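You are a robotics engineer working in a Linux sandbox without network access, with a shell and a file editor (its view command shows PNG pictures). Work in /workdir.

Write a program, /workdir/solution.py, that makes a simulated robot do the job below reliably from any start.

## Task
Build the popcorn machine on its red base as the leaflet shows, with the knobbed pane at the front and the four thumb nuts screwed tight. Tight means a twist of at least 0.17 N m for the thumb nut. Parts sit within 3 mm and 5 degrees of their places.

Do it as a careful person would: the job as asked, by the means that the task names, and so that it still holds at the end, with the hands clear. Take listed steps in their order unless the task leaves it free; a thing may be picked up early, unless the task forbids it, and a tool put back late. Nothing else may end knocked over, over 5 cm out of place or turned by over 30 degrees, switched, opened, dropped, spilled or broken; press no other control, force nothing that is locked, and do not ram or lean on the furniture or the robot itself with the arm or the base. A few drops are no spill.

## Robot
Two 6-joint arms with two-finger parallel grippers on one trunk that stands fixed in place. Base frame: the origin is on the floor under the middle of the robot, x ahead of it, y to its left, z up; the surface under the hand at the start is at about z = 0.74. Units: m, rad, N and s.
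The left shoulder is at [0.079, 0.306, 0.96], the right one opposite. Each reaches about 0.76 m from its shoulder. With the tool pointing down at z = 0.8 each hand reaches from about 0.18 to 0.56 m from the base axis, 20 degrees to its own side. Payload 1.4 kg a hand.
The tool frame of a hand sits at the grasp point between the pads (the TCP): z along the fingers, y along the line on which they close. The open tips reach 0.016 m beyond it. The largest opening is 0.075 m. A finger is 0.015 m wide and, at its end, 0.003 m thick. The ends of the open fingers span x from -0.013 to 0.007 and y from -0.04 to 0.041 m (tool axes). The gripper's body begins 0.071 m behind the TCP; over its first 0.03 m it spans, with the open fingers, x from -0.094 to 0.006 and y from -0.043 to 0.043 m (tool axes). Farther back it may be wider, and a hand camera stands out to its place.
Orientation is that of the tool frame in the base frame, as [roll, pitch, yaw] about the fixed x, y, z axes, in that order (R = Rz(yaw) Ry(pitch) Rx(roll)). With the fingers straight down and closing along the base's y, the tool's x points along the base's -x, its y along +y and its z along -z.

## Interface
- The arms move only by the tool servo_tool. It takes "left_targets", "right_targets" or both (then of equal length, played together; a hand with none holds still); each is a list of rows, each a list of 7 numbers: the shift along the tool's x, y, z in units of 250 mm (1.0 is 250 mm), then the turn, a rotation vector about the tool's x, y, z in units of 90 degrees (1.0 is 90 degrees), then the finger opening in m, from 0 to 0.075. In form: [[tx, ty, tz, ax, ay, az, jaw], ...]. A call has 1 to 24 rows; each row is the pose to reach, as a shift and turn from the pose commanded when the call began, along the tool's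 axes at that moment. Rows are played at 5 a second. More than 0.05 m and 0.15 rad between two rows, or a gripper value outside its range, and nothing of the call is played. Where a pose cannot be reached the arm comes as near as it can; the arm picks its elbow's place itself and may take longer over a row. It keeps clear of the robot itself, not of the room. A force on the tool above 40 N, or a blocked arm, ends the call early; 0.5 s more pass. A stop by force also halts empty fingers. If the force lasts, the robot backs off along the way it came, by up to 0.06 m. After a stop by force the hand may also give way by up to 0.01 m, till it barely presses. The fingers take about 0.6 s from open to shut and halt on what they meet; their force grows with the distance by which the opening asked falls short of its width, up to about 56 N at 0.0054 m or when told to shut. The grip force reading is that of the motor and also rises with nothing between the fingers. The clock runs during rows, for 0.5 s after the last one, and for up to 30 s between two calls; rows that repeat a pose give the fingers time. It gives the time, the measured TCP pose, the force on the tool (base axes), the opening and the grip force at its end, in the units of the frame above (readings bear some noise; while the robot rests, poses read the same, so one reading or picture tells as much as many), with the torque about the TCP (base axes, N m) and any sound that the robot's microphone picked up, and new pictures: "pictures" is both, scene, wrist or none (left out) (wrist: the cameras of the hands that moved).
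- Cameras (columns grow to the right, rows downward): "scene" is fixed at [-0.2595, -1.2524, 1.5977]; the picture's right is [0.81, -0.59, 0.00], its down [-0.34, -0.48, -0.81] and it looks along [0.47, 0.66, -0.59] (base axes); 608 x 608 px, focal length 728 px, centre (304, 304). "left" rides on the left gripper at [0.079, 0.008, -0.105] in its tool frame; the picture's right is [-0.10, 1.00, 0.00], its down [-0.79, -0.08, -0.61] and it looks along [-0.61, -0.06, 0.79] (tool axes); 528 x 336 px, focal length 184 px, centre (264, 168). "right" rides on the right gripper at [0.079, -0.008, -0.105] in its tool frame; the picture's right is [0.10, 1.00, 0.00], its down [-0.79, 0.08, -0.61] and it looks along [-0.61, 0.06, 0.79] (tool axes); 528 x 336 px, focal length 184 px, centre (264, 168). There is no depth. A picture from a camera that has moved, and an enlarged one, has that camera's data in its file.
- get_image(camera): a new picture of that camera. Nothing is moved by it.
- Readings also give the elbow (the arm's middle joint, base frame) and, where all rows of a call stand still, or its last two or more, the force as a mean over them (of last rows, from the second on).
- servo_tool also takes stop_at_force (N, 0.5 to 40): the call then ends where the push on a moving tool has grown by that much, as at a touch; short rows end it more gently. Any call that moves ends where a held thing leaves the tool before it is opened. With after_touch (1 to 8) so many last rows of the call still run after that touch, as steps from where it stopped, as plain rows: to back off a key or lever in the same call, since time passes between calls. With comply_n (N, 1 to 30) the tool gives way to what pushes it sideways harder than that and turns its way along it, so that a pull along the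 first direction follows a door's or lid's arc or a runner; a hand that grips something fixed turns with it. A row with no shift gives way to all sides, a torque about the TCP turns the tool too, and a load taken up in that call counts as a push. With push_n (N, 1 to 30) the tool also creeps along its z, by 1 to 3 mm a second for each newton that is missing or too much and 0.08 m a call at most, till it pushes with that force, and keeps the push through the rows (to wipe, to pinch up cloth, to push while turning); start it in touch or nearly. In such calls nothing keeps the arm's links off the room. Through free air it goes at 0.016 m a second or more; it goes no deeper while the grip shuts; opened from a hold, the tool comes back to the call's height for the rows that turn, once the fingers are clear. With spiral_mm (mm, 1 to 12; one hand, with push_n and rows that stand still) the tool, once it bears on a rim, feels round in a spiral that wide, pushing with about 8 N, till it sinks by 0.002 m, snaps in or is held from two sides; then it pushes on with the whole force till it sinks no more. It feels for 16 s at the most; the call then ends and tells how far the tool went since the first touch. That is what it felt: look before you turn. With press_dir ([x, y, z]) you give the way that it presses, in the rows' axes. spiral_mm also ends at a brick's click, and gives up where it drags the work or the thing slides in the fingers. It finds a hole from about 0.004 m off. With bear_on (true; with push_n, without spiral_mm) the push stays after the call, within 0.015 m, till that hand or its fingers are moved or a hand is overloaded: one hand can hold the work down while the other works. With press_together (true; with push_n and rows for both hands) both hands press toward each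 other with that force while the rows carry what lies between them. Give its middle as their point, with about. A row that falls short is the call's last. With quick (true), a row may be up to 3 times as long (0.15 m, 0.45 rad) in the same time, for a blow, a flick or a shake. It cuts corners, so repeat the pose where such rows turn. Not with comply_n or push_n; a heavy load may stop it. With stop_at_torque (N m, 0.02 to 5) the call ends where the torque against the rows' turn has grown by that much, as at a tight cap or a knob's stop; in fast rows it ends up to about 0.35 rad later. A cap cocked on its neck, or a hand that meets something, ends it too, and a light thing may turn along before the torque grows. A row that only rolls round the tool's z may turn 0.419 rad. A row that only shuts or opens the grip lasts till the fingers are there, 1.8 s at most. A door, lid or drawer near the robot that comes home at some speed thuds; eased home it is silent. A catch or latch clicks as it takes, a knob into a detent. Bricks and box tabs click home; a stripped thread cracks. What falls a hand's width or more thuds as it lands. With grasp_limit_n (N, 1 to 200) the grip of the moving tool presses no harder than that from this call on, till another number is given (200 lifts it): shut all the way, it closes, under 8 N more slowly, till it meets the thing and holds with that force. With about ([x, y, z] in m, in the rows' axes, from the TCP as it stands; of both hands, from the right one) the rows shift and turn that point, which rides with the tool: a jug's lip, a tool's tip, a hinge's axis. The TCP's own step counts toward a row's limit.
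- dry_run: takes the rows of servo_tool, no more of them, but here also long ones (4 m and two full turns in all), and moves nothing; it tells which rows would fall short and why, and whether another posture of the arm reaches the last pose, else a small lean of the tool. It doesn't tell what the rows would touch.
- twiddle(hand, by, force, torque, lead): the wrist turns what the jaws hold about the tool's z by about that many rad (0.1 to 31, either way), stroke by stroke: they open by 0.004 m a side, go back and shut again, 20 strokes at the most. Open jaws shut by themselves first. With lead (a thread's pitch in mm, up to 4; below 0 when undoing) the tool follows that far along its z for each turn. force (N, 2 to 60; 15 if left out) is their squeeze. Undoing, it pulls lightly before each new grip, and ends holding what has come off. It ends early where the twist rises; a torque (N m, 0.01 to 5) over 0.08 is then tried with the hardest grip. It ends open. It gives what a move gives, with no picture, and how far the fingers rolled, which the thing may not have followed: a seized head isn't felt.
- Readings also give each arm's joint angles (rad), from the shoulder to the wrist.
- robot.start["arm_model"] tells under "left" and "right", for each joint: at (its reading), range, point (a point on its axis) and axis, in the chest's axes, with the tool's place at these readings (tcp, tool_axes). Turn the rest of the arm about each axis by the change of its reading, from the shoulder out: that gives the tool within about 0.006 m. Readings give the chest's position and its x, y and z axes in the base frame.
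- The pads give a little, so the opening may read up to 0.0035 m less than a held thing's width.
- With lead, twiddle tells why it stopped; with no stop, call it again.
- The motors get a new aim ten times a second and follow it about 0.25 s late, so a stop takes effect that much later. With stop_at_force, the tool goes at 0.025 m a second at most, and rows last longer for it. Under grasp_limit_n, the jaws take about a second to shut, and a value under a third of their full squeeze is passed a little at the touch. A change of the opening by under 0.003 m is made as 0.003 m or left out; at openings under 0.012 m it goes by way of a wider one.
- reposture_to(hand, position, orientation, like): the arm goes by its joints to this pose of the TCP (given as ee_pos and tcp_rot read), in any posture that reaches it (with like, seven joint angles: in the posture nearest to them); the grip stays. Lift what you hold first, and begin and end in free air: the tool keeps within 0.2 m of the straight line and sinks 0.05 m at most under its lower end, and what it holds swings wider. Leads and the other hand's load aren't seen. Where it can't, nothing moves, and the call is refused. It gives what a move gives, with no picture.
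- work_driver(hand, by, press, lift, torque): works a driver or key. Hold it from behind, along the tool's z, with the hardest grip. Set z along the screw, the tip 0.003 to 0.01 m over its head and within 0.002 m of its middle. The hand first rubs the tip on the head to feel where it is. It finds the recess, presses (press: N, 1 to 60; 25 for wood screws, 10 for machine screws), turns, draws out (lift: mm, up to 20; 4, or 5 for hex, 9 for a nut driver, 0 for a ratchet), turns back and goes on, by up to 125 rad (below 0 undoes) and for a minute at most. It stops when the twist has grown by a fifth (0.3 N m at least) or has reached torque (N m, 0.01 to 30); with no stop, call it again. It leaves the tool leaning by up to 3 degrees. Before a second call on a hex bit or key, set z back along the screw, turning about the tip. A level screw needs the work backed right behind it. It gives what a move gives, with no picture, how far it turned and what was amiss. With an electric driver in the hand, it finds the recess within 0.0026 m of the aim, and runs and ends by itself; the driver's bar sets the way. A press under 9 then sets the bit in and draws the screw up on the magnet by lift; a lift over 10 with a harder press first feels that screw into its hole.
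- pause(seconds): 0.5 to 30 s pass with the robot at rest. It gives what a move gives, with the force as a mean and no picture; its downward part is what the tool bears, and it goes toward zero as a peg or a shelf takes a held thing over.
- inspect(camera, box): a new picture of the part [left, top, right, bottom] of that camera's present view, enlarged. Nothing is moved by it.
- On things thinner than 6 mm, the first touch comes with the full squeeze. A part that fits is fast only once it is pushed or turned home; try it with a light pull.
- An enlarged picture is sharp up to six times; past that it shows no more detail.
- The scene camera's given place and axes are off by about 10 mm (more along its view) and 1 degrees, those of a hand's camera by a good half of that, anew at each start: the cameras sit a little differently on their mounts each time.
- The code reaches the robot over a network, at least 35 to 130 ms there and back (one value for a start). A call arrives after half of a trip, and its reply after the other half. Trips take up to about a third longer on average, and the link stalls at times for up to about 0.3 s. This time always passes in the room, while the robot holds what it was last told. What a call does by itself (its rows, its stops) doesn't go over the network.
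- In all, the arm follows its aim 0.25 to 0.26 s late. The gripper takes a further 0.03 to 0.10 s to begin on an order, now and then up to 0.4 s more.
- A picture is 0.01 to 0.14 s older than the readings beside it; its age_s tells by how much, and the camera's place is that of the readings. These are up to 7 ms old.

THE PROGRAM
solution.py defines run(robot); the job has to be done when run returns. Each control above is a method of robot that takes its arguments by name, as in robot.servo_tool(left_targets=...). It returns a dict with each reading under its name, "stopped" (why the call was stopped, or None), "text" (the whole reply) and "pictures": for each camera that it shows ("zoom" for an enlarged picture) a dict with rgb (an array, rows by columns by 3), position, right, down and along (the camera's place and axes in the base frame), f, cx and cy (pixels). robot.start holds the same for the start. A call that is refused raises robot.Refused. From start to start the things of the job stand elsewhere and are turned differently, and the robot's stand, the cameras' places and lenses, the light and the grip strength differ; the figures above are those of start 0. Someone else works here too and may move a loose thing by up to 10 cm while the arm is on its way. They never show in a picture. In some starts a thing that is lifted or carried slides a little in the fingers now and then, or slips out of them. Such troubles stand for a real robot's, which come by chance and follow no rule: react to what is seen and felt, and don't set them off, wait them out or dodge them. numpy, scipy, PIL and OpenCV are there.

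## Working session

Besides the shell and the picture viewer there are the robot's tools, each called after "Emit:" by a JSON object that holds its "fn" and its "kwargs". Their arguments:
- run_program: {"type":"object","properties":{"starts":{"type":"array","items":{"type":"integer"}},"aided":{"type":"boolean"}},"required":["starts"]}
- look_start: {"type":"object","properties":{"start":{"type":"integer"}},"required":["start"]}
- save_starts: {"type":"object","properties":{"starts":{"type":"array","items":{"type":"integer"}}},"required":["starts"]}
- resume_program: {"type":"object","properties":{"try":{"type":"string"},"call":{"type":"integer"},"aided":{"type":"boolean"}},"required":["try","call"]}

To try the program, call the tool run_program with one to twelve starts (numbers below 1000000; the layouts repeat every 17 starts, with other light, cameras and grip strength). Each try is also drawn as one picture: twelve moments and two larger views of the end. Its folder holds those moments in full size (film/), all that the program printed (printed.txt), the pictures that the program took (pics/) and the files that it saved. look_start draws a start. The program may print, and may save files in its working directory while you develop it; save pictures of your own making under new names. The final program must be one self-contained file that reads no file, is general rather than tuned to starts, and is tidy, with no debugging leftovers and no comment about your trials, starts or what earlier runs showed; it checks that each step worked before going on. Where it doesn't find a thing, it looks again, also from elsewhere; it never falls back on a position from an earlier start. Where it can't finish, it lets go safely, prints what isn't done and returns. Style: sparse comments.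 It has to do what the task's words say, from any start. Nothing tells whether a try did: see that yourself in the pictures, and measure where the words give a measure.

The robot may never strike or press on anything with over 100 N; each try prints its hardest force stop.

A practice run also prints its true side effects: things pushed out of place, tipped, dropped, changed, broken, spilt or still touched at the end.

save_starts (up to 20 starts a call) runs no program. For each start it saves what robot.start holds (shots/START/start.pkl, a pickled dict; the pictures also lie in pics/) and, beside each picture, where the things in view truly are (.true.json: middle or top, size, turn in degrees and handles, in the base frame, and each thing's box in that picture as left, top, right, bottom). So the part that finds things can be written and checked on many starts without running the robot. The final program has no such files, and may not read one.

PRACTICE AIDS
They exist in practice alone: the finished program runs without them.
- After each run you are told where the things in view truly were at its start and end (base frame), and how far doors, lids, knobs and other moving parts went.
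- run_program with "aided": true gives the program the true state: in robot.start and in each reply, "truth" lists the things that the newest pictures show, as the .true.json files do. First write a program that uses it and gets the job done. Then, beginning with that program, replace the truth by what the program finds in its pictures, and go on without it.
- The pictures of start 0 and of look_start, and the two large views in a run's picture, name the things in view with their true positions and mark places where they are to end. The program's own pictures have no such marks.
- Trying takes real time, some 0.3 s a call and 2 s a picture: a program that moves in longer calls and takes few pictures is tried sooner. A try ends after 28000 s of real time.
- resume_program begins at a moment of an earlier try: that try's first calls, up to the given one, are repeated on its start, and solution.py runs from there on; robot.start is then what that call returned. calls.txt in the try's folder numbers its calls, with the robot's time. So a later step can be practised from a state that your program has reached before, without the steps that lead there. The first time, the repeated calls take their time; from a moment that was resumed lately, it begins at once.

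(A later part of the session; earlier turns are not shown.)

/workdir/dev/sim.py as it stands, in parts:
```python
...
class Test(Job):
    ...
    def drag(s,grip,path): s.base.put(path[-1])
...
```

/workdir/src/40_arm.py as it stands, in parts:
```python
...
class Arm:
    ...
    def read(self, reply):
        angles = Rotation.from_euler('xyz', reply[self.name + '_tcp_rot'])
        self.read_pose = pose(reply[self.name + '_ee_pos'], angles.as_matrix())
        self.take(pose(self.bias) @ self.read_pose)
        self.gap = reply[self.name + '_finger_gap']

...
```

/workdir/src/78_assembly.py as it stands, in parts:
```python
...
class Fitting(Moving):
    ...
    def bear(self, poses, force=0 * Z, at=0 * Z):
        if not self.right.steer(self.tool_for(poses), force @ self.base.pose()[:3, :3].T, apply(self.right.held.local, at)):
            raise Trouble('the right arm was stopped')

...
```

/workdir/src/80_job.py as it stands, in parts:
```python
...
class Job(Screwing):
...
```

```bash
cd /workdir && cat src/64_kinds.py src/70_scene.py src/74_handling.py
```

```text
# ---------------------------------------------------------------- the parts and where to grip them

def degrees(first, last, step):
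    return np.radians(np.arange(first, last + 1e-6, step))


def round_grips(z, tilts):
    heading, tilt = grid(degrees(0, 345, 15), tilts)
    return tool(z * MM * Z, heading, tilt), 0.3 * abs(tilt - 0.15)


def flat_grips(points, tilts, headings=(0, PI)):
    index, heading, tilt = grid(range(len(points)), headings, tilts)
    points = np.array(points, float)[index.astype(int)]
    return tool(points[:, :3] * MM, heading, tilt), points[:, 3] + 0.3 * abs(tilt - 0.1)


def wall_grips(radius, z, angles, tilts, cost=0.0):
    poses, costs = flat_grips([(0, radius, z, cost)], tilts)
    return (upright((0, 0, 0), angles)[:, None] @ poses).reshape(-1, 4, 4), np.tile(costs, len(angles))


def joined(*families):
    return tuple(np.concatenate(column) for column in zip(*families))


class Kind:
    """A shape, its level that shows best from above, and grips with their costs and the width they close on."""

    def __init__(self, shape, level, width, grips, floor=0.0, squeeze=200):
        self.shape, self.level, self.width, self.floor = shape, level * MM, width * MM, floor * MM
        self.grips, self.costs = grips
        self.opening, self.least = min(self.width + 0.018, OPEN), max(self.width - 0.0065, 0.0008)
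        self.squeeze, self.passable = squeeze, level > 60 and width < 5


def plate_grips(a, z, lower):
    """Grips on the top edge of an upright plate, and on its sides at these heights."""
    top = [(x, 0, z, abs(x) / 250) for x in np.linspace(12 - a / 2, a / 2 - 12, 7)]
    sides = [flat_grips([(x, 0, low, 0.4) for low in lower], degrees(45, 105, 15), [heading])
             for x, heading in ((10 - a / 2, 0), (a / 2 - 10, PI))]
    return joined(flat_grips(top, degrees(-30, 70, 10)), *sides)


def pane_kind(a, knob=False):
    return Kind(pane_shape(a, knob), 129, 3, plate_grips(a, 119, (70, 95, 115)))


def socket_grips():
    walls = [([(i * 94.1, j * 65, -8, 0) for i, j in CORNERS], (-PI / 2, PI / 2)), ([(i * 80, j * 79.1, -8, 0) for i, j in CORNERS], (0, PI))]
    poses, costs = joined(*(flat_grips(points, degrees(14, 34, 10), headings) for points, headings in walls))
    return poses @ pose((-0.0005, 0, -0.016)), costs


TILTS = degrees(-20, 50, 10)
KINDS = {
    'base': Kind(base_shape(), 50, 7.8, socket_grips(), floor=50),
    'pan': Kind(pan_shape(), 20, 3, joined(wall_grips(47.5, 22, np.array([0, PI]), TILTS),
                                           wall_grips(62.5, 22, np.array([1, 3]) * PI / 2, TILTS, 0.2))),
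    'heater': Kind(heater_shape(), 22, 51, round_grips(20, TILTS)),
    'pot': Kind(pot_shape(), 48, 4, wall_grips(42.5, 48, degrees(0, 345, 15), TILTS)),
    'stirrer': Kind(stirrer_shape(), 8, 18, round_grips(29, TILTS)),
    'lid': Kind(lid_shape(), 7, 21, round_grips(31, TILTS)),
    'post': Kind(post_shape(), 157, 20, flat_grips([(0, 0, z, abs(z - 130) / 500) for z in (70, 100, 130, 150)],
                                                   degrees(-30, 100, 10), degrees(0, 270, 90))),
    'narrow pane': pane_kind(118),
    'wide pane': pane_kind(148),
    'knobbed pane': pane_kind(148, True),
    'roof': Kind(roof_shape(), 8, 16, flat_grips([(x, -10, 27, abs(x) / 100) for x in (-20, 0, 20)], TILTS)),
    'nut': Kind(nut_shape(), 14, 24.6, round_grips(19.5, TILTS)),
    'cup': Kind(cup_shape(), 42, 40, round_grips(44, TILTS), squeeze=12),
    'sign': Kind(sign_shape(), 62, 4, plate_grips(110, 56, [48])),
}
RACKS = (
    ('pane rack', pane_rack(), 0.134, [('sign', (0, 0, 13)), ('knobbed pane', (0, 50, 5)), ('narrow pane', (0, 100, 5)),
                                       ('narrow pane', (0, 150, 5)), ('wide pane', (0, 200, 5))]),
    ('post rack', post_rack(), 0.163, [('post', (0, y, 6)) for y in (-90, -30, 30, 90)]),
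)


# ---------------------------------------------------------------- learning the scene

def viewpoints(arm, target, distance, heading, pitch, roll):
    """Tool poses from which the camera sees the target beside the fingers."""
    R = tool(np.zeros(3), heading, pitch, roll)[..., :3, :3]
    return pose(target - R @ (-np.sin(0.3), 0, np.cos(0.3)) * distance[:, None] - R @ arm.mount[:3, 3], R)


def bearing(arm, point):
    return np.arctan2(*(point - shoulder(arm.side))[1::-1])


class Scene(World):
    """Calibrates the arms and finds the parts."""

    def add(self, name, T):
        thing = Thing(name, KINDS[name].shape, T)
        thing.kind = KINDS[name]
        self.things.append(thing)
        return thing

    def named(self, name):
        return [thing for thing in self.things if thing.name == name]

    def rest(self, arm):
        q = inverse(tool(shoulder(arm.side) + (0.12, 0.2 * arm.side, 0.1), 1.03 * arm.side, 0.5), arm.side)[0]
        if norm(q - arm.q) > 0.1:
            self.travel(arm, q)

    def sweep(self, arm, shift=0.0):
        """Pictures of the table from above, on this arm's side."""
        pictures, (width, height) = [], arm.view_size()
        if arm.jaw < OPEN and not arm.held:
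            arm.grip(OPEN)
        for heading in np.array((-0.15, -0.9) if arm is self.left else (-0.7, -0.1, 0.55)) + shift:
            for r, z, pitch in ((0.26, 1.0, 0.05), (0.32, 1.1, 0.45)):
                p = shoulder(arm.side) * (1, 1, 0) + turn(2, heading) @ (r, 0, z)
                T = tool(p + np.arange(0, 0.12, 0.02)[:, None] * Z, heading, pitch + np.arange(6) * 0.12)
                q, room = inverse(T, arm.side)
                usable = np.flatnonzero((room > 0.03) & (self.clearance(arm, q, OPEN) > 0.025))
                if len(usable):
                    self.travel(arm, q[usable[0]])
                    pictures += [arm.photo([left * width, 0, (left + 0.5) * width, height / 2]) for left in (0.04, 0.46)]
        return pictures

    def finger_pictures(self, arm):
        width, height = arm.view_size()
        pictures = []
        for jaw in (0, OPEN):
            arm.grip(jaw, 7)
            pictures.append(arm.photo([0.3 * width, 0.3 * height, 0.7 * width, 0.7 * height]))
        return pictures

    def circle_round(self, arm, T, count=10):
        """Pictures of the base from postures that differ as much as they can."""
        draw, target = self.random.uniform, T[:3, 3]
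        q, room = arm.joints(viewpoints(arm, target, draw(0.24, 0.42, 3000), bearing(arm, target) + draw(-1.3, 1.3, 3000),
                                        draw(-0.2, 0.9, 3000), draw(-2, 2, 3000)))
        q = q[room > 0.15][:300]
        q = q[self.clearance(arm, q, OPEN) > 0.03]
        chosen, pictures = list(q[:1]), []
        while 0 < len(chosen) < count:
            chosen.append(q[norm((q[:, None] - chosen) * (3, 1, 1, 1, 1.3, 0.7), axis=2).min(1).argmax()])
        while chosen:
            try:
                self.travel(arm, chosen.pop(int(norm(arm.q - chosen, axis=1).argmin())))
                pictures.append(arm.close_up(target + grid((-0.12, 0.12), (-0.12, 0.12), (-0.02, 0.02)).T))
            except Trouble:
                continue
        self.rest(arm)
        return pictures

    def calibrate(self, T, mounts):
        """Work out both arms' errors from views of the base; gives the base's pose and those views."""
        arms, shape = [self.left, self.right], KINDS['base'].shape
        pictures = [picture for arm in arms for picture in self.circle_round(arm, T)]
        for spread, reach in ((spread_of(20, 40), 100), (spread_of(4, 10), 30), (spread_of(3, 10), 15)):
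            sightings = []
            for picture in pictures:
                picture.place()
                seen, score, information, _ = fit([(shape, picture, hand_screen(picture))], T, spread, reach)
                if score > 0.5:
                    sightings.append((picture, seen, information))
            if len(sightings) < 6:
                raise Trouble('the base was not seen often enough')
            T, misfits = solve_arms(arms, mounts, sightings, T, self.table)
        if min(sum(p.arm is arm and m < 6 for (p, _, _), m in zip(sightings, misfits)) for arm in arms) < 7:
            raise Trouble('the views of the base disagree')
        return T, pictures

    def facing(self, T, pictures):
        """The base's pose, turned so that the label is at its front."""
        redness = []
        for way in (1, -1):
            points, scores = apply(T, grid((-70, -40, 30, 75), [-83.5 * way], (-10, -36)).T * MM), [0.5]
            for picture in pictures:
                picture.place()
                if unit(picture.T[:3, 3] - points.mean(0)) @ T[:3, 1] * way < -0.15:
                    seen = picture.shows(points, hand_screen(picture))
                    scores += list(colour_scores(picture, picture.project(points)[None])[0, seen, 0])
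            redness.append(np.mean(scores))
        return T @ upright((0, 0, 0), PI * (redness[0] > redness[1]))

    def learn(self):
        arms, mounts = (self.left, self.right), {}
        self.things = [Thing('unseen', Shape().block(700, 1800, 0, 190), pose((0.6, 0, self.table)))]
        for arm in arms:
            self.rest(arm)
        for attempt in range(3):
            pictures = []
            for arm in arms:
                own = self.sweep(arm, 0.15 * attempt * (-1) ** attempt)
                arm.grey, pictures = table_grey(own, self.table), pictures + own
                mount, score = find_mount(self.finger_pictures(arm))
                if score > 0.6:
                    arm.mount = mounts[arm] = mount
                self.rest(arm)
            unseen, self.things = self.things, []
            try:
                found = Survey(self, [p for p in pictures if p.arm is self.right]).find(KINDS['base'], ROUGH)
                self.things = unseen
                T, views = self.calibrate(found[0][1], mounts)
                self.table, self.things = T[2, 3] - BASE_TOP, []
                self.base = self.add('base', self.facing(T, pictures + views))
                self.take_stock(Survey(self, pictures))
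                return
            except Trouble as trouble:
                print('Looking again:', trouble)
                self.things = unseen
        raise Trouble('not all parts were found')

    def take_stock(self, survey):
        for name, rack, level, slots in RACKS:
            whole = Shape(rack.period).add(rack)
            for kind, at in slots:
                whole.add(KINDS[kind].shape, pose(np.array(at) * MM))
            score, T = survey.find(Kind(whole, level / MM, 0, (None, None)))[0]
            if score < 0.2:
                raise Trouble('the %s was not found' % name)
            self.things.append(Thing(name, rack, T))
            for kind, at in slots:
                self.add(kind, T @ pose(np.array(at) * MM))
        self.fence_leaflet(survey)
        for name in ('roof', 'pan', 'pot', 'lid', 'heater', 'cup', 'stirrer', 'nut', 'nut', 'nut', 'nut'):
            score, T = survey.find(KINDS[name])[0]
            if score < 0.25:
                raise Trouble('the %s was not found' % name)
            self.add(name, T)
        parts = [thing for thing in self.things if thing.kind]
        self.table_edge = min(apply(part.pose(), part.shape.hull)[:, 0].min() for part in parts) - 0.01

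    def fence_leaflet(self, survey):
        """The leaflet on its stand shows as a large, pale, printed patch at the back."""
        layers = survey.map(0.008)
        pale = (layers[..., 2 + COLOURS.index('cream')] > 0.7) & (survey.cells[..., 0] > 0.55)
        pale = cv2.morphologyEx(cv2.morphologyEx(np.uint8(pale), cv2.MORPH_OPEN, np.ones((3, 3))), cv2.MORPH_CLOSE, np.ones((9, 9)))
        count, labels, stats, _ = cv2.connectedComponentsWithStats(pale)
        patches = [labels == k for k in range(1, count) if stats[k, cv2.CC_STAT_AREA] * CELL ** 2 > 0.012 and stats[k, cv2.CC_STAT_WIDTH] * CELL > 0.25]
        for patch in sorted(patches, key=lambda patch: -norm(layers[patch, :2], axis=1).sum()):
            points = survey.cells[patch]
            front, (right, left) = np.percentile(points[:, 0], 2), np.percentile(points[:, 1], (1, 99))
            fence = Thing('leaflet', Shape(), pose((front, (left + right) / 2, self.table)))
            for k in range(4):
                fence.shape.block(200, (left - right) / MM, 0, 70 + 60 * k, (100 + 25 * k, 0))
            log('leaflet', fence.pose()[:3, 3] * 1000, round(norm(layers[patch, :2], axis=1).sum()), min(fence.distance(thing.points()).min() for thing in self.things))
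            if min(fence.distance(thing.points()).min() for thing in self.things) > 0:
                return self.things.append(fence)


# ---------------------------------------------------------------- looking, picking up and putting down

STEADY = spread_of(3, 4)
NUDGED = spread_of((6, 6, 2), (6, 6, 80))
GRIPPED = spread_of((4, 0.8, 4), (12, 80, 12))
LIFT, BACK = 0.04, 0.055


def up(height):
    return pose(np.asarray(height)[..., None] * Z)


def spun(angle):
    return upright((0, 0, 0), angle)


def turned(T, period):
    """All poses that are as good as T for a shape with this symmetry."""
    return T @ spun(np.arange(0, 2 * PI - 1e-6, period or PI / 12))


def around(point, size):
    return point + grid(*[(-size, size)] * 3).T


def in_hand(thing):
    """Where a held thing is expected, centred and square between the pads, and how far it may be from there."""
    hand, pinch = thing.carrier.pose(), thing.local @ thing.grip
    T = hand @ pose(-pinch[1, 3] * Y) @ about(pinch[:3, 3], np.cross(pinch[:3, 1], Y)) @ thing.local
    carry = lever(T[:3, 3] - hand[:3, 3]) @ np.kron(np.eye(2), hand[:3, :3])
    return T, carry @ GRIPPED @ carry.T + spread_of(0, (0, 0, 150 * (thing.name == 'stirrer')))


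def slips(thing):
    """Poses to which a held thing may have slid or swung between the pads."""
    hand = thing.carrier.pose()
    return [up(-drop) @ about(hand[:3, 3], swing * hand[:3, 1]) @ in_hand(thing)[0]
            for swing in (0, 0.2, -0.2, 0.45, -0.45) for drop in (0.008, 0.016, 0.024, 0.034) if drop < thing.shape.hull[:, 2].max() / 2]


def cheapest(costs, count):
    return np.unravel_index(np.argsort(costs, None)[:min(count, np.isfinite(costs).sum())], costs.shape)


def taking(T, grips):
    at = T @ grips
    return np.stack([at @ up(-BACK), at @ up(-BACK / 2), at, up(LIFT) @ at], -3)


def giving(T, grips, depth):
    at = T @ grips
    return np.stack([up(depth + 0.02) @ at, up(depth / 2) @ at, at, at @ up(-0.035)], -3)


class Handling(Scene):
    """Looks at single parts, picks them up and lets them go."""

    def match(self, views, prior, spread, others=()):
        """The best fit near the prior, or else near other poses; None if the pictures do not show the thing."""
        best, bar = None, -1
        starts = [prior, prior, *nudge(prior, self.random.multivariate_normal(np.zeros(6), spread, 3)), *others]
        for k, T in enumerate(starts):
            found = fit(views, T, spread, 50) if k else fit(views, T, spread / 4, 20)
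            worth = merit(found, prior if k < 5 else T, spread) - 0.04 * (k > 0) - 0.04 * (k >= 5)
            if worth > bar and found[1] > 0.38 and colour_match(views[0], found[0]) > 0.1:
                best, bar = found, worth
            if k and best and best[1] > 0.62:
                break
        seen(views, (best or found)[0], prior, best[1] if best else 0)
        return best

    def look(self, arm, thing, spread=NUDGED):
        """Move the thing's estimate to where the arm's camera shows it; False if it does not."""
        pictures, prior, others = [arm.close_up(thing.points(0.015))], thing.pose(), ()
        if isinstance(thing.carrier, Arm):
            prior, spread = in_hand(thing)
            spread, others = spread + (arm is not thing.carrier) * 2 * STEADY, slips(thing)
        found = self.match(self.views(thing.shape, pictures, thing), prior, spread, others)
        if found:
            thing.put(found[0], thing.carrier)
        return bool(found)

    def view(self, arm, points, distance=0.24, things=(), across=0 * Z):
        """Take the camera to where it looks down on points of these things, unhindered and across a given line."""
        draw, target, screens = self.random.uniform, points.mean(0), self.screens(arm, *things)
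        pitch, far = draw(-0.4, 1.0, 3000), draw(0.95, 2.0, 3000) ** 2
        T = viewpoints(arm, target, far * distance, bearing(arm, target) + draw(-1.2, 1.2, 3000), pitch, draw(-0.8, 0.8, 3000))
        q, eyes = arm.joints(T)[0], (T @ arm.mount)[:, :3, 3]
        costs = 0.5 * (self.effort(arm, T[:, None]) + pitch) + 0.2 * norm(q - arm.q, axis=1) + 1.5 * far + 2 * (unit(eyes - target) @ across) ** 2
        (ranked,), best = cheapest(costs, 3000), []
        while len(ranked) and len(best) < 60:
            best += list(ranked[:100][self.clearance(arm, q[ranked[:100]], arm.jaw) > 0.035])
            ranked = ranked[100:]
        if not best:
            raise Trouble('no view for the %s arm' % arm.name)
        hidden = np.array([1 - unhidden(points, eye, screens).mean() for eye in eyes[best]])
        k = np.argmin(costs[best] + 3 * hidden)
        log('view', arm.name, *(round(float(v[k]), 2) for v in (far[best] * distance, pitch[best], hidden)))
        self.travel(arm, q[best[k]])

    def effort(self, arm, tools):
        """How awkward each run of tool poses is; infinite if out of reach."""
        q, room = arm.joints(tools)
        room = room.min(-1)
        return np.where(room > 0.03, 0.05 / room.clip(0.01) + 0.08 * (q[..., 4:] ** 2).sum(-1).mean(-1), np.inf)

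    def crowding(self, arm, tools, jaw, skip=(), extra=()):
        """A cost for each run of tool poses that passes close to things; infinite if the hand would touch."""
        q, least = arm.joints(tools)[0], np.zeros(0)
        if len(q):
            least = self.clearance(arm, q.reshape(-1, 6), jaw, skip, partner=False, extra=extra).reshape(q.shape[:-1]).min(-1)
        return np.where(least > 0.0002, 0.002 / (least.clip(0) + 0.003), np.inf)

    def grasp(self, arm, thing, grip):
        """Close the hand on a thing, with the tool at this pose in the thing's frame."""
        kind = thing.kind
        arm.jaw = kind.opening
        self.travel(arm, arm.joints(thing.pose() @ grip @ up(-BACK))[0])
        near = inv(grip) @ up(0.018) @ grip if thing is self.base else up(-0.018)
        for standoff, spread in ((up(-BACK), NUDGED), (near, STEADY + NUDGED / 16)):
            arm.reach(thing.pose() @ grip @ standoff, 0.004)
            before = thing.pose()
            if not self.look(arm, thing, spread):
                arm.line(before @ grip @ up(-BACK))
                raise Lost(thing)
            if norm(diff(thing.pose() @ grip, before @ grip)[:3]) > 0.003:
                arm.reach(thing.pose() @ grip @ standoff, 0.004)
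        arm.reach(thing.pose() @ grip, 0.0025, 0.006)
        arm.grip(0, 6, grasp_limit_n=kind.squeeze)
        log('gap', thing.name, round(arm.gap * 1000, 1))
        if not kind.least < arm.gap < kind.width + 0.004:
            arm.grip(kind.opening)
            arm.line(arm.pose() @ up(-BACK))
            raise Lost(thing)
        thing.put(thing.pose(), arm)
        thing.grip, arm.held = grip, thing
        thing.put(in_hand(thing)[0], arm)

    def check_hold(self, arm):
        """See how the thing lies in the hand; True if it has shifted there."""
        thing, before = arm.held, arm.held.pose()
        if not self.look(arm, thing):
            log('not seen in hand')
        return norm(diff(thing.pose(), before)[:3]) > 0.005

    def pick(self, arm, thing, grip):
        self.rest(self.other(arm))
        if arm.held is thing:
            return
        self.grasp(arm, thing, grip)
        thing.home = thing.pose()
        raised = up(LIFT) @ thing.pose()
        for _ in range(3):
            arm.reach(raised @ inv(thing.local), 0.005)
            if not self.check_hold(arm):
                break

    def let_go(self, arm, carrier=None):
        thing = arm.held
        if thing.carrier is arm:
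            thing.put(thing.pose(), carrier)
        arm.held, arm.sag = None, 0 * arm.sag
        arm.send([arm.q] * 4, arm.gap + 0.01)
        arm.line(arm.pose() @ up(-0.035))

    def set_down(self, arm, T):
        thing = arm.held
        self.travel(arm, arm.joints(up(LIFT) @ T @ inv(thing.local))[0])
        self.check_hold(arm)
        arm.reach(up(0.01) @ T @ inv(thing.local), 0.003)
        arm.line(up(-0.002) @ T @ inv(thing.local), 0.004, force=-1.5 * Z, at=thing.local[:3, 3])
        self.let_go(arm)
        thing.put(upright((*thing.pose()[:2, 3], T[2, 3]), yaw_of(thing.pose())))
```

```bash
cd /workdir && cat src/76_moving.py dev/harness.py dev/w_mix.py dev/mix.sh dev/sim.py
```

```text
# ---------------------------------------------------------------- bringing things within reach

TRAIL = 0.19


def ball_gap(first, second):
    return (cdist(first[0], second[0]) - first[1][:, None] - second[1]).min()


@functools.cache
def hand_gaps(kind):
    """Least distance between the hands, for each pair of a left and a right grip on the same thing."""
    left, right = hand_balls(kind.opening, 1), hand_balls(kind.opening, -1)
    theirs = apply(kind.grips, right[:, :3]).reshape(-1, 3)
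    return np.array([((cdist(mine, theirs) - left[:, 3:]).min(0).reshape(-1, len(right)) - right[:, 3]).min(1)
                     for mine in apply(kind.grips, left[:, :3])])


class Moving(Handling):
    """Chooses grips, passes parts from hand to hand and draws heavy things nearer."""

    def take_costs(self, arm, thing, wanted=0.0):
        """For each grip, the cost of taking the thing from where it is."""
        kind = thing.kind
        if isinstance(thing.carrier, Arm):
            apart = norm(diff(kind.grips, inv(thing.local)) * (1, 1, 1, 0.1, 0.1, 0.1), axis=1)
            return np.where((apart == apart.min()) & (arm is thing.carrier), 0, np.inf)
        runs = taking(thing.pose(), kind.grips)
        costs = self.effort(arm, runs) + kind.costs
        usable = np.isfinite(costs + wanted)
        costs[usable] += self.crowding(arm, runs[usable, :3], kind.opening, [thing] * (thing is self.base))
        return costs

    def give_costs(self, thing, goals, depth, wanted=0.0):
        """For each grip, the cost of fitting the thing with the right hand, and the best of the goals."""
        kind = thing.kind
        runs = giving(self.base.pose() @ goals[:, None], kind.grips, depth)
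        rough = self.effort(self.right, runs) + kind.costs
        costs = np.full(rough.shape, np.inf)
        best = cheapest(rough + wanted, 600)
        for k in set(best[0]):
            mine = best[1][best[0] == k]
            ghost, jaw = Thing(thing.name, thing.shape, goals[k], self.base), kind.width + 0.01
            costs[k, mine] = rough[k, mine] + np.maximum(self.crowding(self.right, runs[k, mine, :2], jaw, [thing]),
                                                         self.crowding(self.right, runs[k, mine, 2:], jaw, [thing], [ghost]))
        return costs.min(0), goals[costs.argmin(0)]

    def fetch(self, thing, goals, depth, dislike=0.0):
        """Get the thing into the right hand, held so that it can be fitted; gives the goal to use."""
        kind, right = thing.kind, self.right
        for relays in range(3):
            take = self.take_costs(right, thing)
            give, goal = self.give_costs(thing, goals, depth, take + dislike)
            give = give + dislike
            cost, grips, meetings = (take + give).min(), [(take + give).argmin()], []
            log('direct', thing.name, cost.round(2))
            if cost > 1.6 + relays:
                ideal, ideal_goal = self.give_costs(thing, goals, depth, dislike)
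                ideal = ideal + dislike
                plan = self.plan_passes(thing, take, ideal) if kind.passable else self.plan_relay(thing, ideal)
                if plan and plan[0] < cost + 0.6:
                    if not kind.passable:
                        self.relay(thing, *plan[1:])
                        continue
                    (cost, grips, meetings), goal = plan, ideal_goal
            if not np.isfinite(cost):
                break
            self.pick(self.left if len(meetings) == 1 else right, thing, kind.grips[grips[0]])
            for grip, meeting in zip(grips[1:], meetings):
                self.hand_over(thing, meeting, kind.grips[grip])
            return goal[grips[-1]]
        raise Trouble('the %s could not be brought within reach' % thing.name)

    def plan_passes(self, thing, take_right, give):
        """Cost, grips and meeting poses for getting a thing to the right hand by way of the left."""
        kind, arms = thing.kind, (self.left, self.right)
        x, y, z, yaw, roll = grid((0.33, 0.42), (-0.02, 0.07), (0.23, 0.3), degrees(0, 340, 20), (-PI / 2, 0, PI / 2))
        meetings = pose(np.c_[x, y, self.table + z], turn(2, yaw) @ turn(0, roll)) @ up(-kind.level / 2)
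        points = apply(meetings, thing.shape.hull)
        meetings = meetings[np.min([other.distance(points).min(1) for other in self.things if other is not thing], 0) > 0.035]
        left, right = (np.float32(self.effort(arm, taking(meetings[:, None], kind.grips)[..., (0, 2), :, :])) for arm in arms)
        gaps, take_left, checked = hand_gaps(kind), self.take_costs(self.left, thing), {}
        pairs = np.array([(column[:, None] + right).min(0) for column in left.T]) + kind.costs[:, None]
        pairs = 0.5 * pairs + np.where(gaps > 0.01, 0.006 / gaps.clip(0.001), np.inf)

        def meet(i, j):
            for m in cheapest(left[:, i] + right[:, j], 25)[0]:
                angles = [arm.joints(run[:3])[0] for arm, run in zip(arms, taking(meetings[m], kind.grips[[i, j]]))]
                balls = [[arm_balls(q + arm.error(q), arm.side, kind.opening) for q in run] for arm, run in zip(arms, angles)]
                if (min(ball_gap(balls[0][a], balls[1][b]) for a, b in ((2, 2), (2, 1), (1, 2), (2, 0), (0, 2))) > 0.01
                        and min(self.clearance(arm, q, kind.opening, [thing], partner=False).min() for arm, q in zip(arms, angles)) > 0.025):
                    return meetings[m]
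            pairs[i, j] = np.inf

        for _ in range(60):
            second_hand = (pairs + take_right).min(1) + 0.5
            total = np.minimum(take_left, second_hand)[:, None] + pairs + give
            i, j = np.unravel_index(total.argmin(), total.shape)
            if not np.isfinite(total[i, j]):
                break
            steps = [(i, (pairs[i] + take_right).argmin())] * int(second_hand[i] < take_left[i]) + [(i, j)]
            checked.update({pair: meet(*pair) for pair in steps if pair not in checked})
            if all(checked[pair] is not None for pair in steps):
                log('pass', total[i, j].round(2), [(round(gaps[p] * 1000), checked[p][:3, 3] * 1000, kind.grips[p[0]][:3, 3] * 1000, kind.grips[p[0]][:3, 2], kind.grips[p[1]][:3, 3] * 1000, kind.grips[p[1]][:3, 2]) for p in steps])
                return total[i, j], [pair[1] for pair in steps[:-1]] + [i, j], [checked[pair] for pair in steps]
        return None

    def hand_over(self, thing, meeting, grip):
        giver = thing.carrier
        taker = self.other(giver)
        self.travel(giver, giver.joints(meeting @ inv(thing.local))[0])
        giver.reach(meeting @ inv(thing.local), 0.005)
        self.check_hold(giver)
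        self.grasp(taker, thing, grip)
        self.let_go(giver)
        self.rest(giver)
        self.check_hold(taker)

    def plan_relay(self, thing, give, keep_off=()):
        """Cost, arm, grip and free place for setting a thing down where the right hand can take it well."""
        kind, draw, plans = thing.kind, self.random.uniform, []
        radius = norm(thing.shape.hull[:, :2], axis=1).max()
        points = np.c_[draw(self.table_edge + radius + 0.01, 0.62, 6000), draw(-0.7, 0.15, 6000), [self.table + 0.01] * 6000]
        room = np.min([other.distance(points) for other in (*self.things, *keep_off) if other is not thing], 0) - radius
        (free,) = cheapest(np.where(room > 0.014, draw(size=6000), np.inf), 1500)
        spots = upright(points[free] - 0.01 * Z, draw(-PI, PI, len(free)))
        (seconds,) = cheapest(give + draw(0, 0.15, len(give)), 24)
        onward = (self.effort(self.right, taking(spots[:, None], kind.grips[seconds])[..., 2:, :, :]) + give[seconds]).min(1, initial=np.inf)
        spots, rough = spots[np.isfinite(onward)], (onward + 0.01 / room[free].clip(0, 0.05))[np.isfinite(onward)]
        for arm in (self.right, self.left):
            take = self.take_costs(arm, thing)
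            (firsts,) = cheapest(take + draw(0, 0.15, len(take)), 16)
            runs = taking(spots[:, None], kind.grips[firsts])
            costs = self.effort(arm, runs[..., ::2, :, :]) + take[firsts] + rough[:, None]
            for s, k in zip(*cheapest(costs, 60)):
                plans.append((costs[s, k] + self.crowding(arm, runs[s, k:k + 1], kind.opening, [thing])[0], arm, kind.grips[firsts[k]], spots[s]))
        for cost, arm, grip, spot in sorted(plans, key=lambda plan: plan[0])[:30]:
            runs, ghost = taking(spot, kind.grips[seconds]), Thing(thing.name, thing.shape, spot)
            if np.isfinite(cost + (self.effort(self.right, runs) + self.crowding(self.right, runs[:, :3], kind.opening, [thing], [ghost])).min()):
                log('relay', thing.name, arm.name, cost.round(2), spot[:3, 3] * 1000, grip[:3, 3] * 1000, grip[:3, 2])
                return cost, arm, grip, spot
        return None

    def relay(self, thing, arm, grip, spot):
        self.pick(arm, thing, grip)
        self.set_down(arm, spot)

    def misplacement(self, T):
        """How far a pose of the base is from those at which the right arm can do all the work; under 1 will do."""
        offset = T[..., :2, 3] - shoulder(-1)[:2]
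        askew = abs(wrap(yaw_of(T) - np.arctan2(offset[..., 1], offset[..., 0])))
        lane = norm(T[..., None, :2, 3] - self.lane(), axis=-1).min(-1, initial=1)
        return np.max([abs(abs(askew - PI / 2) - PI / 4) / 0.2, 0.75 * (askew < PI / 2), abs(norm(offset, axis=-1) - 0.345) / 0.05,
                       (self.table_edge + 0.115 - T[..., 0, 3]) / 0.045, (0.21 - lane) / 0.04], 0)

    def lane(self):
        """Places that the right arm has to pass to take panes that the left cannot reach."""
        points = np.zeros((0, 2))
        for thing in self.things:
            if thing.kind and thing.kind.passable and thing.carrier is None:
                runs = taking(thing.pose(), thing.kind.grips)
                if self.effort(self.left, runs).min() > 1:
                    wrist = apply(runs[self.effort(self.right, runs).argmin(), 0], -TIP)
                    points = np.r_[points, np.linspace(shoulder(-1), wrist, 20)[:, :2]]
        return points

    def plan_drag(self, count=4000, steps=24):
        """A grip on the base, and the poses through which it trails behind the hand."""
        base, arm, draw = self.base, self.right, self.random.uniform
        riders = [thing for thing in self.things if thing is base or thing.carrier is base]
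        take = self.take_costs(arm, base)
        if not np.isfinite(take).any():
            raise Trouble('the base is out of reach')
        chosen = self.random.choice(cheapest(take, 12)[0], count)
        grips = base.kind.grips[chosen]
        hitch = grips[:, :3, 3] * (1, 1, 0)
        length, swing = draw(0.03, 0.45, count), np.linspace(draw(-1.7, 1.7, count), draw(-1.7, 1.7, count), steps).T
        yaw = yaw_of(base.pose()) + np.c_[0 * length, np.cumsum(np.sin(swing), 1) * length[:, None] / steps / TRAIL]
        way = yaw[:, :-1] + np.arctan2(hitch[:, 1], hitch[:, 0])[:, None] + swing
        walked = np.cumsum(np.dstack([np.cos(way), np.sin(way), 0 * way]), 1) * length[:, None, None] / steps
        hand = apply(base.pose(), hitch)[:, None] + np.concatenate([0 * walked[:, :1], walked], 1)
        paths = upright(hand, yaw) @ pose(-hitch)[:, None]
        costs = 1.5 * self.misplacement(paths[:, -1]).clip(0.25) + length + 0.2 * (swing ** 2).mean(1) + 0.5 * take[chosen]
        (best,) = cheapest(costs, 150)
        paths, grips, costs = paths[best], grips[best], costs[best]
        costs += 0.5 * self.effort(arm, paths[:, ::3] @ grips[:, None]) + 20 * (self.table_edge + 0.07 - paths[..., 0, 3].min(1)).clip(0)
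        loose = [thing for thing in self.things if thing.name in ('nut', 'cup')]
        gaps = {thing: self.footprint_gap(paths, thing) for thing in self.things if thing not in riders}
        for thing, gap in gaps.items():
            costs += 0.25 * (gap < 0.025) if thing in loose else (0.025 - gap[:]).clip(0) * 30 + 3 * (gap < min(0.004, self.footprint_gap(paths[:1, :1], thing)[0] - 0.001))
        (best,) = cheapest(costs, 25)
        runs = paths[best, ::4] @ grips[best, None]
        lead = pose(0.05 * unit((runs[:, -1] - runs[:, -2])[:, :3, 3])) @ runs[:, -1]
        costs = costs[best] + 0.5 * self.crowding(arm, runs, 0.008, riders + loose)
        costs += np.minimum(self.crowding(arm, lead[:, None], 0.008, self.things), 0.6)
        if not np.isfinite(costs).any():
            raise Trouble('no way was found to draw the base nearer')
        k = best[costs.argmin()]
        log('drag plan', costs.min().round(2), paths[k, -1][:3, 3] * 1000, self.misplacement(paths[k, -1]), [(t.name, (g[k] * 1000).round()) for t, g in gaps.items() if g[k] < 0.03])
        return grips[k], paths[k], [thing for thing in loose if gaps[thing][k] < 0.025]

    def footprint_gap(self, paths, thing):
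        """For each path of the base, how near it comes to the thing, seen from above."""
        points = np.unique((thing.points()[::6, :2] / 0.004).round(), axis=0) * 0.004
        local = abs(apply(inv(paths[:, ::2]), np.c_[points, 0 * points[:, 0]])[..., :2]) - (0.098, 0.089)
        return (norm(local.clip(0), axis=-1) + local.max(-1).clip(None, 0)).min((1, 2))

    def drag(self, grip, path):
        """Pinch the wall of a socket, take part of the weight and draw the base along."""
        arm, base, at = self.right, self.base, 0.012 * Z
        self.grasp(arm, base, grip)
        tools = up(0.002) @ path @ inv(path[0]) @ arm.pose()
        along = np.r_[0, np.cumsum(norm(np.diff(tools[:, :3, 3], axis=0), axis=1))]
        pull, done = np.zeros(3), 0
        for stroke in range(int(along[-1] / 0.015) + 8):
            done += norm(tools[done:done + 12, :2, 3] - arm.pose()[:2, 3], axis=1).argmin()
            twist = diff(arm.pose(), tools[done])[5]
            log('drag', done, pull, (diff(arm.pose(), tools[done]) * 1000), arm.gap)
            if along[-1] - along[done] < 0.004 or abs(twist) > 0.2 or arm.gap < 0.004:
                break
            pull = arm.force(at) * (1, 1, 0)
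            pull = pull * min(1, 17 / (norm(pull) + 1e-6)) + Z * min(4 + 3 * stroke, 9)
            ahead = np.searchsorted(along, along[done] + 0.022).clip(0, len(along) - 1)
            if not arm.steer(between(tools[done], tools[ahead], 5), pull, at):
                break
        arm.steer([arm.pose()] * 4, pull * np.linspace(0.75, 0, 4)[:, None], at)
        T = base.pose()
        self.let_go(arm)
        base.put(upright((*T[:2, 3], path[0, 2, 3]), yaw_of(T)))

    def bring_base(self):
        for _ in range(6):
            if self.misplacement(self.base.pose()) < 1:
                return
            grip, path, in_the_way = self.plan_drag()
            for thing in in_the_way:
                plan = self.plan_relay(thing, thing.kind.costs, [Thing('way', Shape().block(230, 210, -50, 0), T) for T in path[::4]])
                if plan:
                    self.relay(thing, *plan[1:])
            self.drag(grip, path)
            self.view(self.right, self.base.points(), 0.26, [self.base])
            if not self.look(self.right, self.base, 4 * NUDGED):
                raise Lost(self.base)
            log('base', self.base.pose()[:3, 3] * 1000, self.misplacement(self.base.pose()), diff(self.base.pose(), path[-1]) * 1000)
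        raise Trouble('the base could not be drawn nearer')




# ================================================================ development harness (not part of the program)
import pickle,os,time,sys,traceback
np.set_printoptions(precision=1,suppress=True,linewidth=220)
_log=open('log.txt','w',buffering=1)
def log(*a): print('[%d]'%Spy.n,*a,file=_log)
T0=time.time()
class Spy:
    n=0
    def __init__(s,r): s.r=r;s.start=r.start;s.Refused=r.Refused;s.last=r.start
    def __getattr__(s,name):
        def call(**kw):
            Spy.n+=1
            if time.time()-T0>LIMIT*60: raise TimeoutError('wall limit')
            try: out=getattr(s.r,name)(**kw)
            except s.Refused as e: log('REFUSED',name,e);raise
            odd={k:v for k,v in out.items() if v is not None and not k.startswith(('left_','right_','chest')) and 'joints allow' not in k and 'it has an f' not in k+str(v) and k not in('text','time','pictures','truth') and k not in('camera','stops so far','taken') and not k.startswith('stopped in')}
            if odd: log('  !',name,str(odd)[:300])
            if 'right_ee_pos' in out: s.last=out
            return out
        return call
os.makedirs('fits',exist_ok=True);FITS=dict(on=True,k=0)
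def seen(views,T,prior,score):
    import types;thing=types.SimpleNamespace(name=next((n for n,k in KINDS.items() if k.shape is views[0][0]),'frame')+'/'+views[0][1].arm.name[0])
    FITS['k']+=1;name='%04d_%d'%(Spy.n,FITS['k']);ims=[]
    log('   fit',name,thing.name,'%.2f'%score,'%.2f'%colour_match(views[0],T),diff(T,prior)*1000)
    if not FITS['on']: return
    for shape,p,screens in views:
        im=p.rgb.copy()
        for u,v in edge_points(shape,T,p,screens,6)[1]: cv2.circle(im,(int(u*16),int(v*16)),9,(0,255,255),-1,cv2.LINE_AA,4)
        ims.append(im[::-1,::-1,::-1])
    cv2.imwrite('fits/%s.jpg'%name,np.hstack(ims))
    pickle.dump((thing.name,T,prior,score,[(p.rgb,p.f,p.centre,p.T,p.tool,p.jaw,p.arm.grey,[(s.solids,s.opaque,T,g) for s,T,g in sc]) for _,p,sc in views]),open('fits/%s.pkl'%name,'wb'))
def save(job,tag):
    def ref(c): return None if c is None else ('arm',c.name) if isinstance(c,Arm) else ('thing',job.things.index(c))
    things=[dict({k:v for k,v in vars(t).items() if k not in('shape','kind','carrier')},carrier=ref(t.carrier),shape=None if t.kind else vars(t.shape)) for t in job.things]
    arms={a.name:dict({k:v for k,v in vars(a).items() if k not in('robot','held')},held=ref(a.held)) for a in(job.left,job.right)}
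    rest={k:v for k,v in vars(job).items() if k not in('things','left','right','body','base','robot','mates')}
    pickle.dump((Spy.n,things,arms,rest,job.left.robot.start),open('cp_%s.pkl'%tag,'wb'));log('CHECKPOINT',tag,'time %.0f'%job.left.robot.last['time'])
def restore(cls,robot,path):
    n,things,arms,rest,start=pickle.load(open(path,'rb'));Spy.n=n;robot.start=start;job=cls(robot);vars(job).update(rest)
    for d in things:
        t=Thing(d['name'],None,None);vars(t).update(d);job.things.append(t)
        if d['shape'] is None: t.kind=KINDS[t.name];t.shape=t.kind.shape
        else: t.kind=None;t.shape=Shape();vars(t.shape).update(d['shape'])
    def deref(c): return c and(getattr(job,c[1]) if c[0]=='arm' else job.things[c[1]])
    for t in job.things: t.carrier=deref(t.carrier)
    for k,d in arms.items(): a=getattr(job,k);vars(a).update(d);a.held=deref(a.held)
    job.base=job.named('base')[0];return job
TN={'popcorn machine base':'base','steel pan':'pan','heater ring':'heater','popping pot':'pot','brass stirrer':'stirrer','popping pot lid':'lid','corner post':'post','serving pane':'knobbed pane','machine roof':'roof','popcorn sign':'sign','kernel cup':'cup','thumb nut':'nut'}
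def truth(robot,cameras=('scene',),raw=False):
    out=[]
    for c in cameras: out+=robot.get_image(camera=c).get('truth') or []
    if raw: log(out)
    return out
def shot(name,*pics): cv2.imwrite(name+'.png',np.hstack([p.rgb[::-1,::-1,::-1] for p in pics]))
def guarded(path,body):
    def run(robot):
        robot=Spy(robot);job=restore(Job,robot,'/workdir/runs/'+path) if path else Job(robot)
        try: body(job,robot)
        except Exception: log(traceback.format_exc())
    return run
def scene(robot,name):
    r=robot.get_image(camera='scene');cv2.imwrite('%s.jpg'%name,r['pictures']['scene']['rgb'][...,::-1]);return r.get('truth') or []
def where_from(job):
    tb=traceback.extract_tb(sys.exc_info()[2]);scene(job.left.robot,'trouble_%04d'%Spy.n);save(job,'trouble_%04d'%Spy.n)
    return '>'.join(f.name for f in tb)+':%d'%tb[-1].lineno
def probe(job,nut,goal):
    try:
        nut.local=pose((*nut.local[:2,3],min(nut.local[2,3],.146)));job.sight(nut);log('  PROBE',diff(nut.local,goal)[:3]*1000)
    except Trouble as t: log('  PROBE',t)
START=int(os.getcwd().split('start')[-1])
def check(job,robot,tag):
    try:
        tr=scene(robot,'after_%s'%tag)
        b=[t for t in tr if 'machine base' in t['name']]
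        if not b: return
        B=upright(np.array(b[0]['centre']),np.radians(b[0]['yaw']))
        log('TRUTH',tag,[(TN.get(t['name'],t['name']),(apply(inv(B),np.array(t['centre']))*1000+(0,-3,2)).round().tolist(),t.get('tilt')) for t in tr if t is not b[0] and norm(np.array(t['centre'][:2])-B[:2,3])<.13 and t['centre'][2]>.79])
    except Exception: log(traceback.format_exc())
def clock(robot): return 'wall %.0f cpu %.0f sim %.0f'%(time.time()-T0,time.process_time(),robot.last['time'])
def body(job,robot):
    log('START',time.strftime('%X'))
    if not job.things: job.learn();save(job,'learn')
    order=MODES.get(START,range(20));gen=job.steps();steps=[next(gen) for _ in range(5)]
    for k in order:
        if k>=5 and len(steps)==5: log('DRAG',clock(robot));steps+=list(gen);save(job,'drag')
        if k=='x': continue
        step=steps[k]
        if k in(6,7,8) and START in PAIR:
            ps=sorted(steps[6:9],key=lambda s:s[1][0]!=steps[5][1][0]);step=ps[k-6]
        if step[0]=='nut' and not job.named('roof')[0].fitted: step=('nut',(*steps[5][1][:2],138),0,9)
        log('STEP',k,step,clock(robot))
        try: job.step(*step)
        except Trouble as t:
            log('GAVE UP',k,t);job.withdraw()
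            if step[0] in('post','roof'): break
        save(job,'%d'%k);check(job,robot,k)
    job.withdraw();log('END',clock(robot))
run=guarded(None,body)
#!/bin/bash
# dev/mix.sh 'LIMIT=..;MODES={};PAIR=()'
cd /workdir; cp dev/w_mix.py dev/_w.py; echo "$1" >> dev/_w.py; ./build.sh _w.py
# smoke test on a kinematic mock: python dev/sim.py CHECKPOINT [first step]
exec(open('/workdir/dev/fake.py').read())
import traceback
np.set_printoptions(precision=1)
V=[0]
def log(*a):
    if V[0] or str(a[0]).split()[0] in('TROUBLE','pass','relay','direct','strokes','drag') and a[0]!='drag': print('   ',*a,flush=True)
def seen(*a): pass
def shot(*a): pass
def probe(*a): pass
def where_from(job):
    tb=traceback.extract_tb(sys.exc_info()[2]);return '>'.join(f.name for f in tb)+':%d'%tb[-1].lineno
class Spy: n=0
class Mock:
    class Refused(Exception): pass
    def __init__(s,job):
        s.job=job;s.start=job.left.robot.start;s.t=0;s.pics=0;s.calls=0;s.last={'right_ft_torque':0,'right_grip_force':0}
        s.q={a.name:a.q.copy() for a in(job.left,job.right)};s.cmd={a.name:forward(a.aim,a.side) for a in(job.left,job.right)};s.gap={a.name:a.gap for a in(job.left,job.right)}
        for a in(job.left,job.right): a.robot=s;a.bias=0*a.bias
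    def reply(s):
        s.calls+=1;out={'stopped':None}
        for n,side in(('left',1),('right',-1)):
            T=forward(s.q[n],side);out.update({n+'_ee_pos':T[:3,3],n+'_tcp_rot':Rotation.from_matrix(T[:3,:3]).as_euler('xyz'),n+'_finger_gap':s.gap[n]})
        return out
    def servo_tool(s,left_targets=None,right_targets=None,**o):
        n='left' if left_targets else 'right';arm=getattr(s.job,n);rows=np.array(left_targets or right_targets);assert len(rows)<=24
        prev=np.eye(4)
        for r in rows:
            D=pose(r[:3]*.25,matrix(r[3:6]*PI/2));d=diff(D,prev);prev=D
            if norm(d[:3])>.05*(3 if o.get('quick') else 1) or norm(d[3:])>.15*(3 if o.get('quick') else 1): raise s.Refused('step')
            T=s.cmd[n]@D;a=inverse(T,arm.side)[0];s.q[n]=s.q[n].clip(a-DEADBAND,a+DEADBAND)
        s.cmd[n]=T;s.t+=len(rows)*.2+.6
        if rows[-1,6]>0: s.gap[n]=rows[-1,6]
        elif not arm.held: s.gap[n]=min((t for t in s.job.things if t.kind),key=lambda t:t.distance(apply(arm.pose(),[(0,0,.012)]))[0]).kind.width
        return s.reply()
    def reposture_to(s,hand,position,orientation,like):
        s.cmd[hand]=pose(position,Rotation.from_euler('xyz',orientation).as_matrix());return s.reply()
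    def get_image(s,camera,key=None):
        s.pics+=1;arm=getattr(s.job,camera);T=forward(s.q[camera],arm.side)@arm.given_mount
        return {'pictures':{key or camera:dict(s.start['pictures'][camera],position=T[:3,3],right=T[:3,0],down=T[:3,1],along=T[:3,2])}}
    def inspect(s,camera,box): return s.get_image(camera,'zoom')
class Test(Job):
    k=0
    def match(s,views,prior,spread,others=()): return prior,.7,np.diag([1e7]*3+[1e4]*3),np.zeros(6)
    def drag(s,grip,path): s.base.put(path[-1])
    def misfit(s,*a): Job.misfit(s,*a);return 0
    def twist(s): Job.twist(s);s.k+=1;return .4*(s.k%8>4)
    def tighten(s,*a): s.k=0;Job.tighten(s,*a)
    def let_go(s,arm,carrier=None):
        th=arm.held;Job.let_go(s,arm,carrier)
    def install(s,thing,goal,depth):
        Job.install(s,thing,goal,depth);thing.local=thing.goal
arg=sys.argv[1]
job=fakeworld(int(arg)) if arg.isdigit() else fakejob('/workdir/runs/'+arg)
job.__class__=Test;m=Mock(job);job.mates=[]
for t in job.things:
    t.goal=t.home=t.local;t.dropped=False
done=sum(t.fitted for t in job.things);first=int(sys.argv[2]) if len(sys.argv)>2 else 0
for k,step in enumerate(job.steps()):
    if k<done: continue
    if k<first:
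        t=min((t for t in job.named(step[0]) if not t.fitted),key=lambda t:t.pose()[0,3]);t.carrier=job.base;t.local=t.goal=upright(np.array(step[1])*MM,step[2]);t.fitted=True;continue
    t0,s0,p0,c0=time.time(),m.t,m.pics,m.calls
    try: job.step(*step)
    except Trouble as e: print('FAILED',e);break
    print(k,step[0],'cpu %.0f sim %.0f pics %d calls %d'%(time.time()-t0,m.t-s0,m.pics-p0,m.calls-c0),flush=True)
job.withdraw()
```

```bash
cd /workdir && sed -i 's/^V=\[0\]/V=[int(os.environ.get("V",0))]/; s/^import traceback/import traceback,os/' dev/sim.py && V=1 timeout 200 python dev/sim.py 029_start20/cp_drag.pkl 5 2>&1 | head -50 | cut -c1-200
```

```text
    direct post 1.11
    gap post 20.0
    view left 0.36 0.69 0.0
       sight [ 0.   0.   0.7 -1.5 -0.5 -0. ] [ 0. -0.  0. -0.  0. -0.] [0. 0. 0. 0. 0. 0.]
       leans []
    hover [-0.3 -0.5 -0.7 -1.   0.4  2.4]
       sight [0. 0. 0. 0. 0. 0.] [ 0.  0.  0.  0. -0.  0.] [0. 0. 0. 0. 0. 0.]
       leans []
    hover [-0.6 -0.5 -0.  -0.3  0.4  0.5]
      landed [  3.2 -10.6  -9.2] [0.7 0.7 0. ] [ 1.3  0.3 -2.6]
      slid [16.3  0.8 -8.9]
      straight [ 10.6  -8.4 -15.4 -29.9 -28.9  -1.9]
       sight [0. 0. 0. 0. 0. 0.] [-0.  0.  0.  0. -0.  0.] [0. 0. 0. 0. 0. 0.]
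       leans []
    hover [-0.7 -0.7 -0.  -0.2  0.   1.7]
      landed [ 7.6 -8.8 -8.2] [-0.7  0.7  0. ] [ 1.2  0.  -2.7]
      slid [-9.   6.9 -3.4]
      straight [  5.7  -8.  -14.6 -27.6 -16.7   1.7]
       sight [0. 0. 0. 0. 0. 0.] [ 0. -0.  0.  0. -0. -0.] [0. 0. 0. 0. 0. 0.]
       leans []
    hover [ 0.9  0.7 -0.  -0.3  0.6 -3.5]
      landed [ 5.1 -3.6 -9.8] [ 0.7 -0.7  0. ] [ 0.5  0.4 -1.1]
      slid [ 21.2 -19.2 -18.9]
      straight [ 10.8 -12.4 -16.6 -39.3 -32.3   3.9]
       sight [0. 0. 0. 0. 0. 0.] [-0.  0.  0.  0. -0.  0.] [0. 0. 0. 0. 0. 0.]
       leans []
    hover [-0.6 -0.6 -0.  -0.3  0.4  0.8]
      landed [  3.2 -10.7  -9.2] [0.7 0.7 0. ] [ 1.3  0.3 -2.6]
      slid [16.2  0.8 -8.9]
      straight [ 10.6  -8.4 -15.4 -29.9 -29.   -1.7]
    TROUBLE the post did not go in persist>install>install>seat:24
    direct post 0.54
    view left 0.37 0.7 0.0
       sight [0. 0. 0. 0. 0. 0.] [ 0.  0.  0. -0. -0.  0.] [0. 0. 0. 0. 0. 0.]
       leans []
    hover [ 0.2  0.  -0.  -0.2 -0.3 -0.3]
       sight [0. 0. 0. 0. 0. 0.] [-0. -0.  0. -0.  0. -0.] [0. 0. 0. 0. 0. 0.]
       leans []
    hover [-0.6 -0.5 -0.  -0.3  0.3  0.7]
      landed [  3.  -10.6  -9.2] [0.7 0.7 0. ] [ 1.4  0.3 -2.7]
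      slid [16.3  0.8 -8.9]
      straight [ 10.6  -8.4 -15.4 -29.9 -29.   -1.8]
       sight [0. 0. 0. 0. 0. 0.] [-0. -0.  0. -0.  0.  0.] [0. 0. 0. 0. 0. 0.]
       leans []
    hover [-0.7 -0.7 -0.  -0.2 -0.1  1.9]
      landed [ 7.6 -8.8 -8.2] [-0.7  0.7  0. ] [ 1.2  0.  -2.7]
      slid [-9.   6.8 -3.4]
      straight [  5.7  -8.  -14.6 -27.6 -16.8   1.8]
       sight [0. 0. 0. 0. 0. 0.] [ 0.  0. -0.  0. -0. -0.] [0. 0. 0. 0. 0. 0.]
       leans []
```

```bash
cd /workdir && python - <<'E'
s=open('dev/sim.py').read()
s=s.replace("    def drag(s,grip,path)","    def bear(s,poses,force=0*Z,at=0*Z): Job.bear(s,poses)\n    def drag(s,grip,path)")
open('dev/sim.py','w').write(s)
E
timeout 550 python dev/sim.py 029_start20/cp_drag.pkl 5 2>&1 | cut -c1-170 | head -80
```

```text
    direct post 1.11
5 post cpu 2 sim 43 pics 16 calls 18
    direct post 1.38
6 post cpu 2 sim 55 pics 16 calls 20
    direct post inf
    relay post left 1.17 [223.1 -73.6 737.7] [  0.   0. 130.] [-0.  -0.3 -0.9]
    direct post 0.69
7 post cpu 5 sim 76 pics 20 calls 32
    direct post inf
    relay post left 1.15 [ 241.9 -115.2  737.7] [  0.   0. 130.] [-0.  -0.3 -0.9]
    direct post 0.68
8 post cpu 13 sim 85 pics 20 calls 34
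    direct narrow pane 1.69
    pass 2.37 [(29, array([330. ,  70. , 903.2]), array([-47.,   0., 119.]), array([ 0.9,  0. , -0.5]), array([ 15.7,   0. , 119. ]), array([-0.8,  0. , -0.6]))]
9 narrow pane cpu 9 sim 74 pics 20 calls 42
    direct narrow pane inf
    pass 2.33 [(29, array([330. ,  70. , 903.2]), array([-47.,   0., 119.]), array([ 0.9,  0. , -0.5]), array([ 15.7,   0. , 119. ]), array([-0.8,  0. , -0.6]))]
10 narrow pane cpu 3 sim 91 pics 24 calls 51
    direct wide pane 1.58
11 wide pane cpu 2 sim 70 pics 20 calls 41
    direct knobbed pane 1.59
12 knobbed pane cpu 2 sim 66 pics 20 calls 39
    direct roof 1.68
    relay roof right 2.38 [ 347.5 -693.4  737.7] [  0. -10.  27.] [-0.3  0.  -0.9]
13 roof cpu 2 sim 45 pics 16 calls 17
    strokes [ 3  2  0  0 19 21 21  2]
    direct nut inf
    TROUBLE the nut could not be brought within reach persist>install>install>fetch:72
    strokes [ 3  2  0  0 19 21 21  2]
    direct nut inf
    TROUBLE the nut could not be brought within reach persist>install>install>fetch:72
    strokes [ 3  2  0  0 19 21 21  2]
    direct nut inf
    TROUBLE the nut could not be brought within reach persist>install>install>fetch:72
    strokes [ 3  2  0  0 19 21 21  2]
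    direct nut inf
    TROUBLE the nut could not be brought within reach persist>install>install>fetch:72
    strokes [ 3  2  0  0 19 21 21  2]
    direct nut inf
    TROUBLE the nut could not be brought within reach persist>install>install>fetch:72
    strokes [ 3  2  0  0 19 21 21  2]
    direct nut inf
    TROUBLE the nut could not be brought within reach persist>install>install>fetch:72
    strokes [ 3  2  0  0 19 21 21  2]
    direct nut inf
    TROUBLE the nut could not be brought within reach persist>install>install>fetch:72
    strokes [ 3  2  0  0 19 21 21  2]
    direct nut inf
    TROUBLE the nut could not be brought within reach persist>install>install>fetch:72
FAILED the nut could not be brought within reach
```

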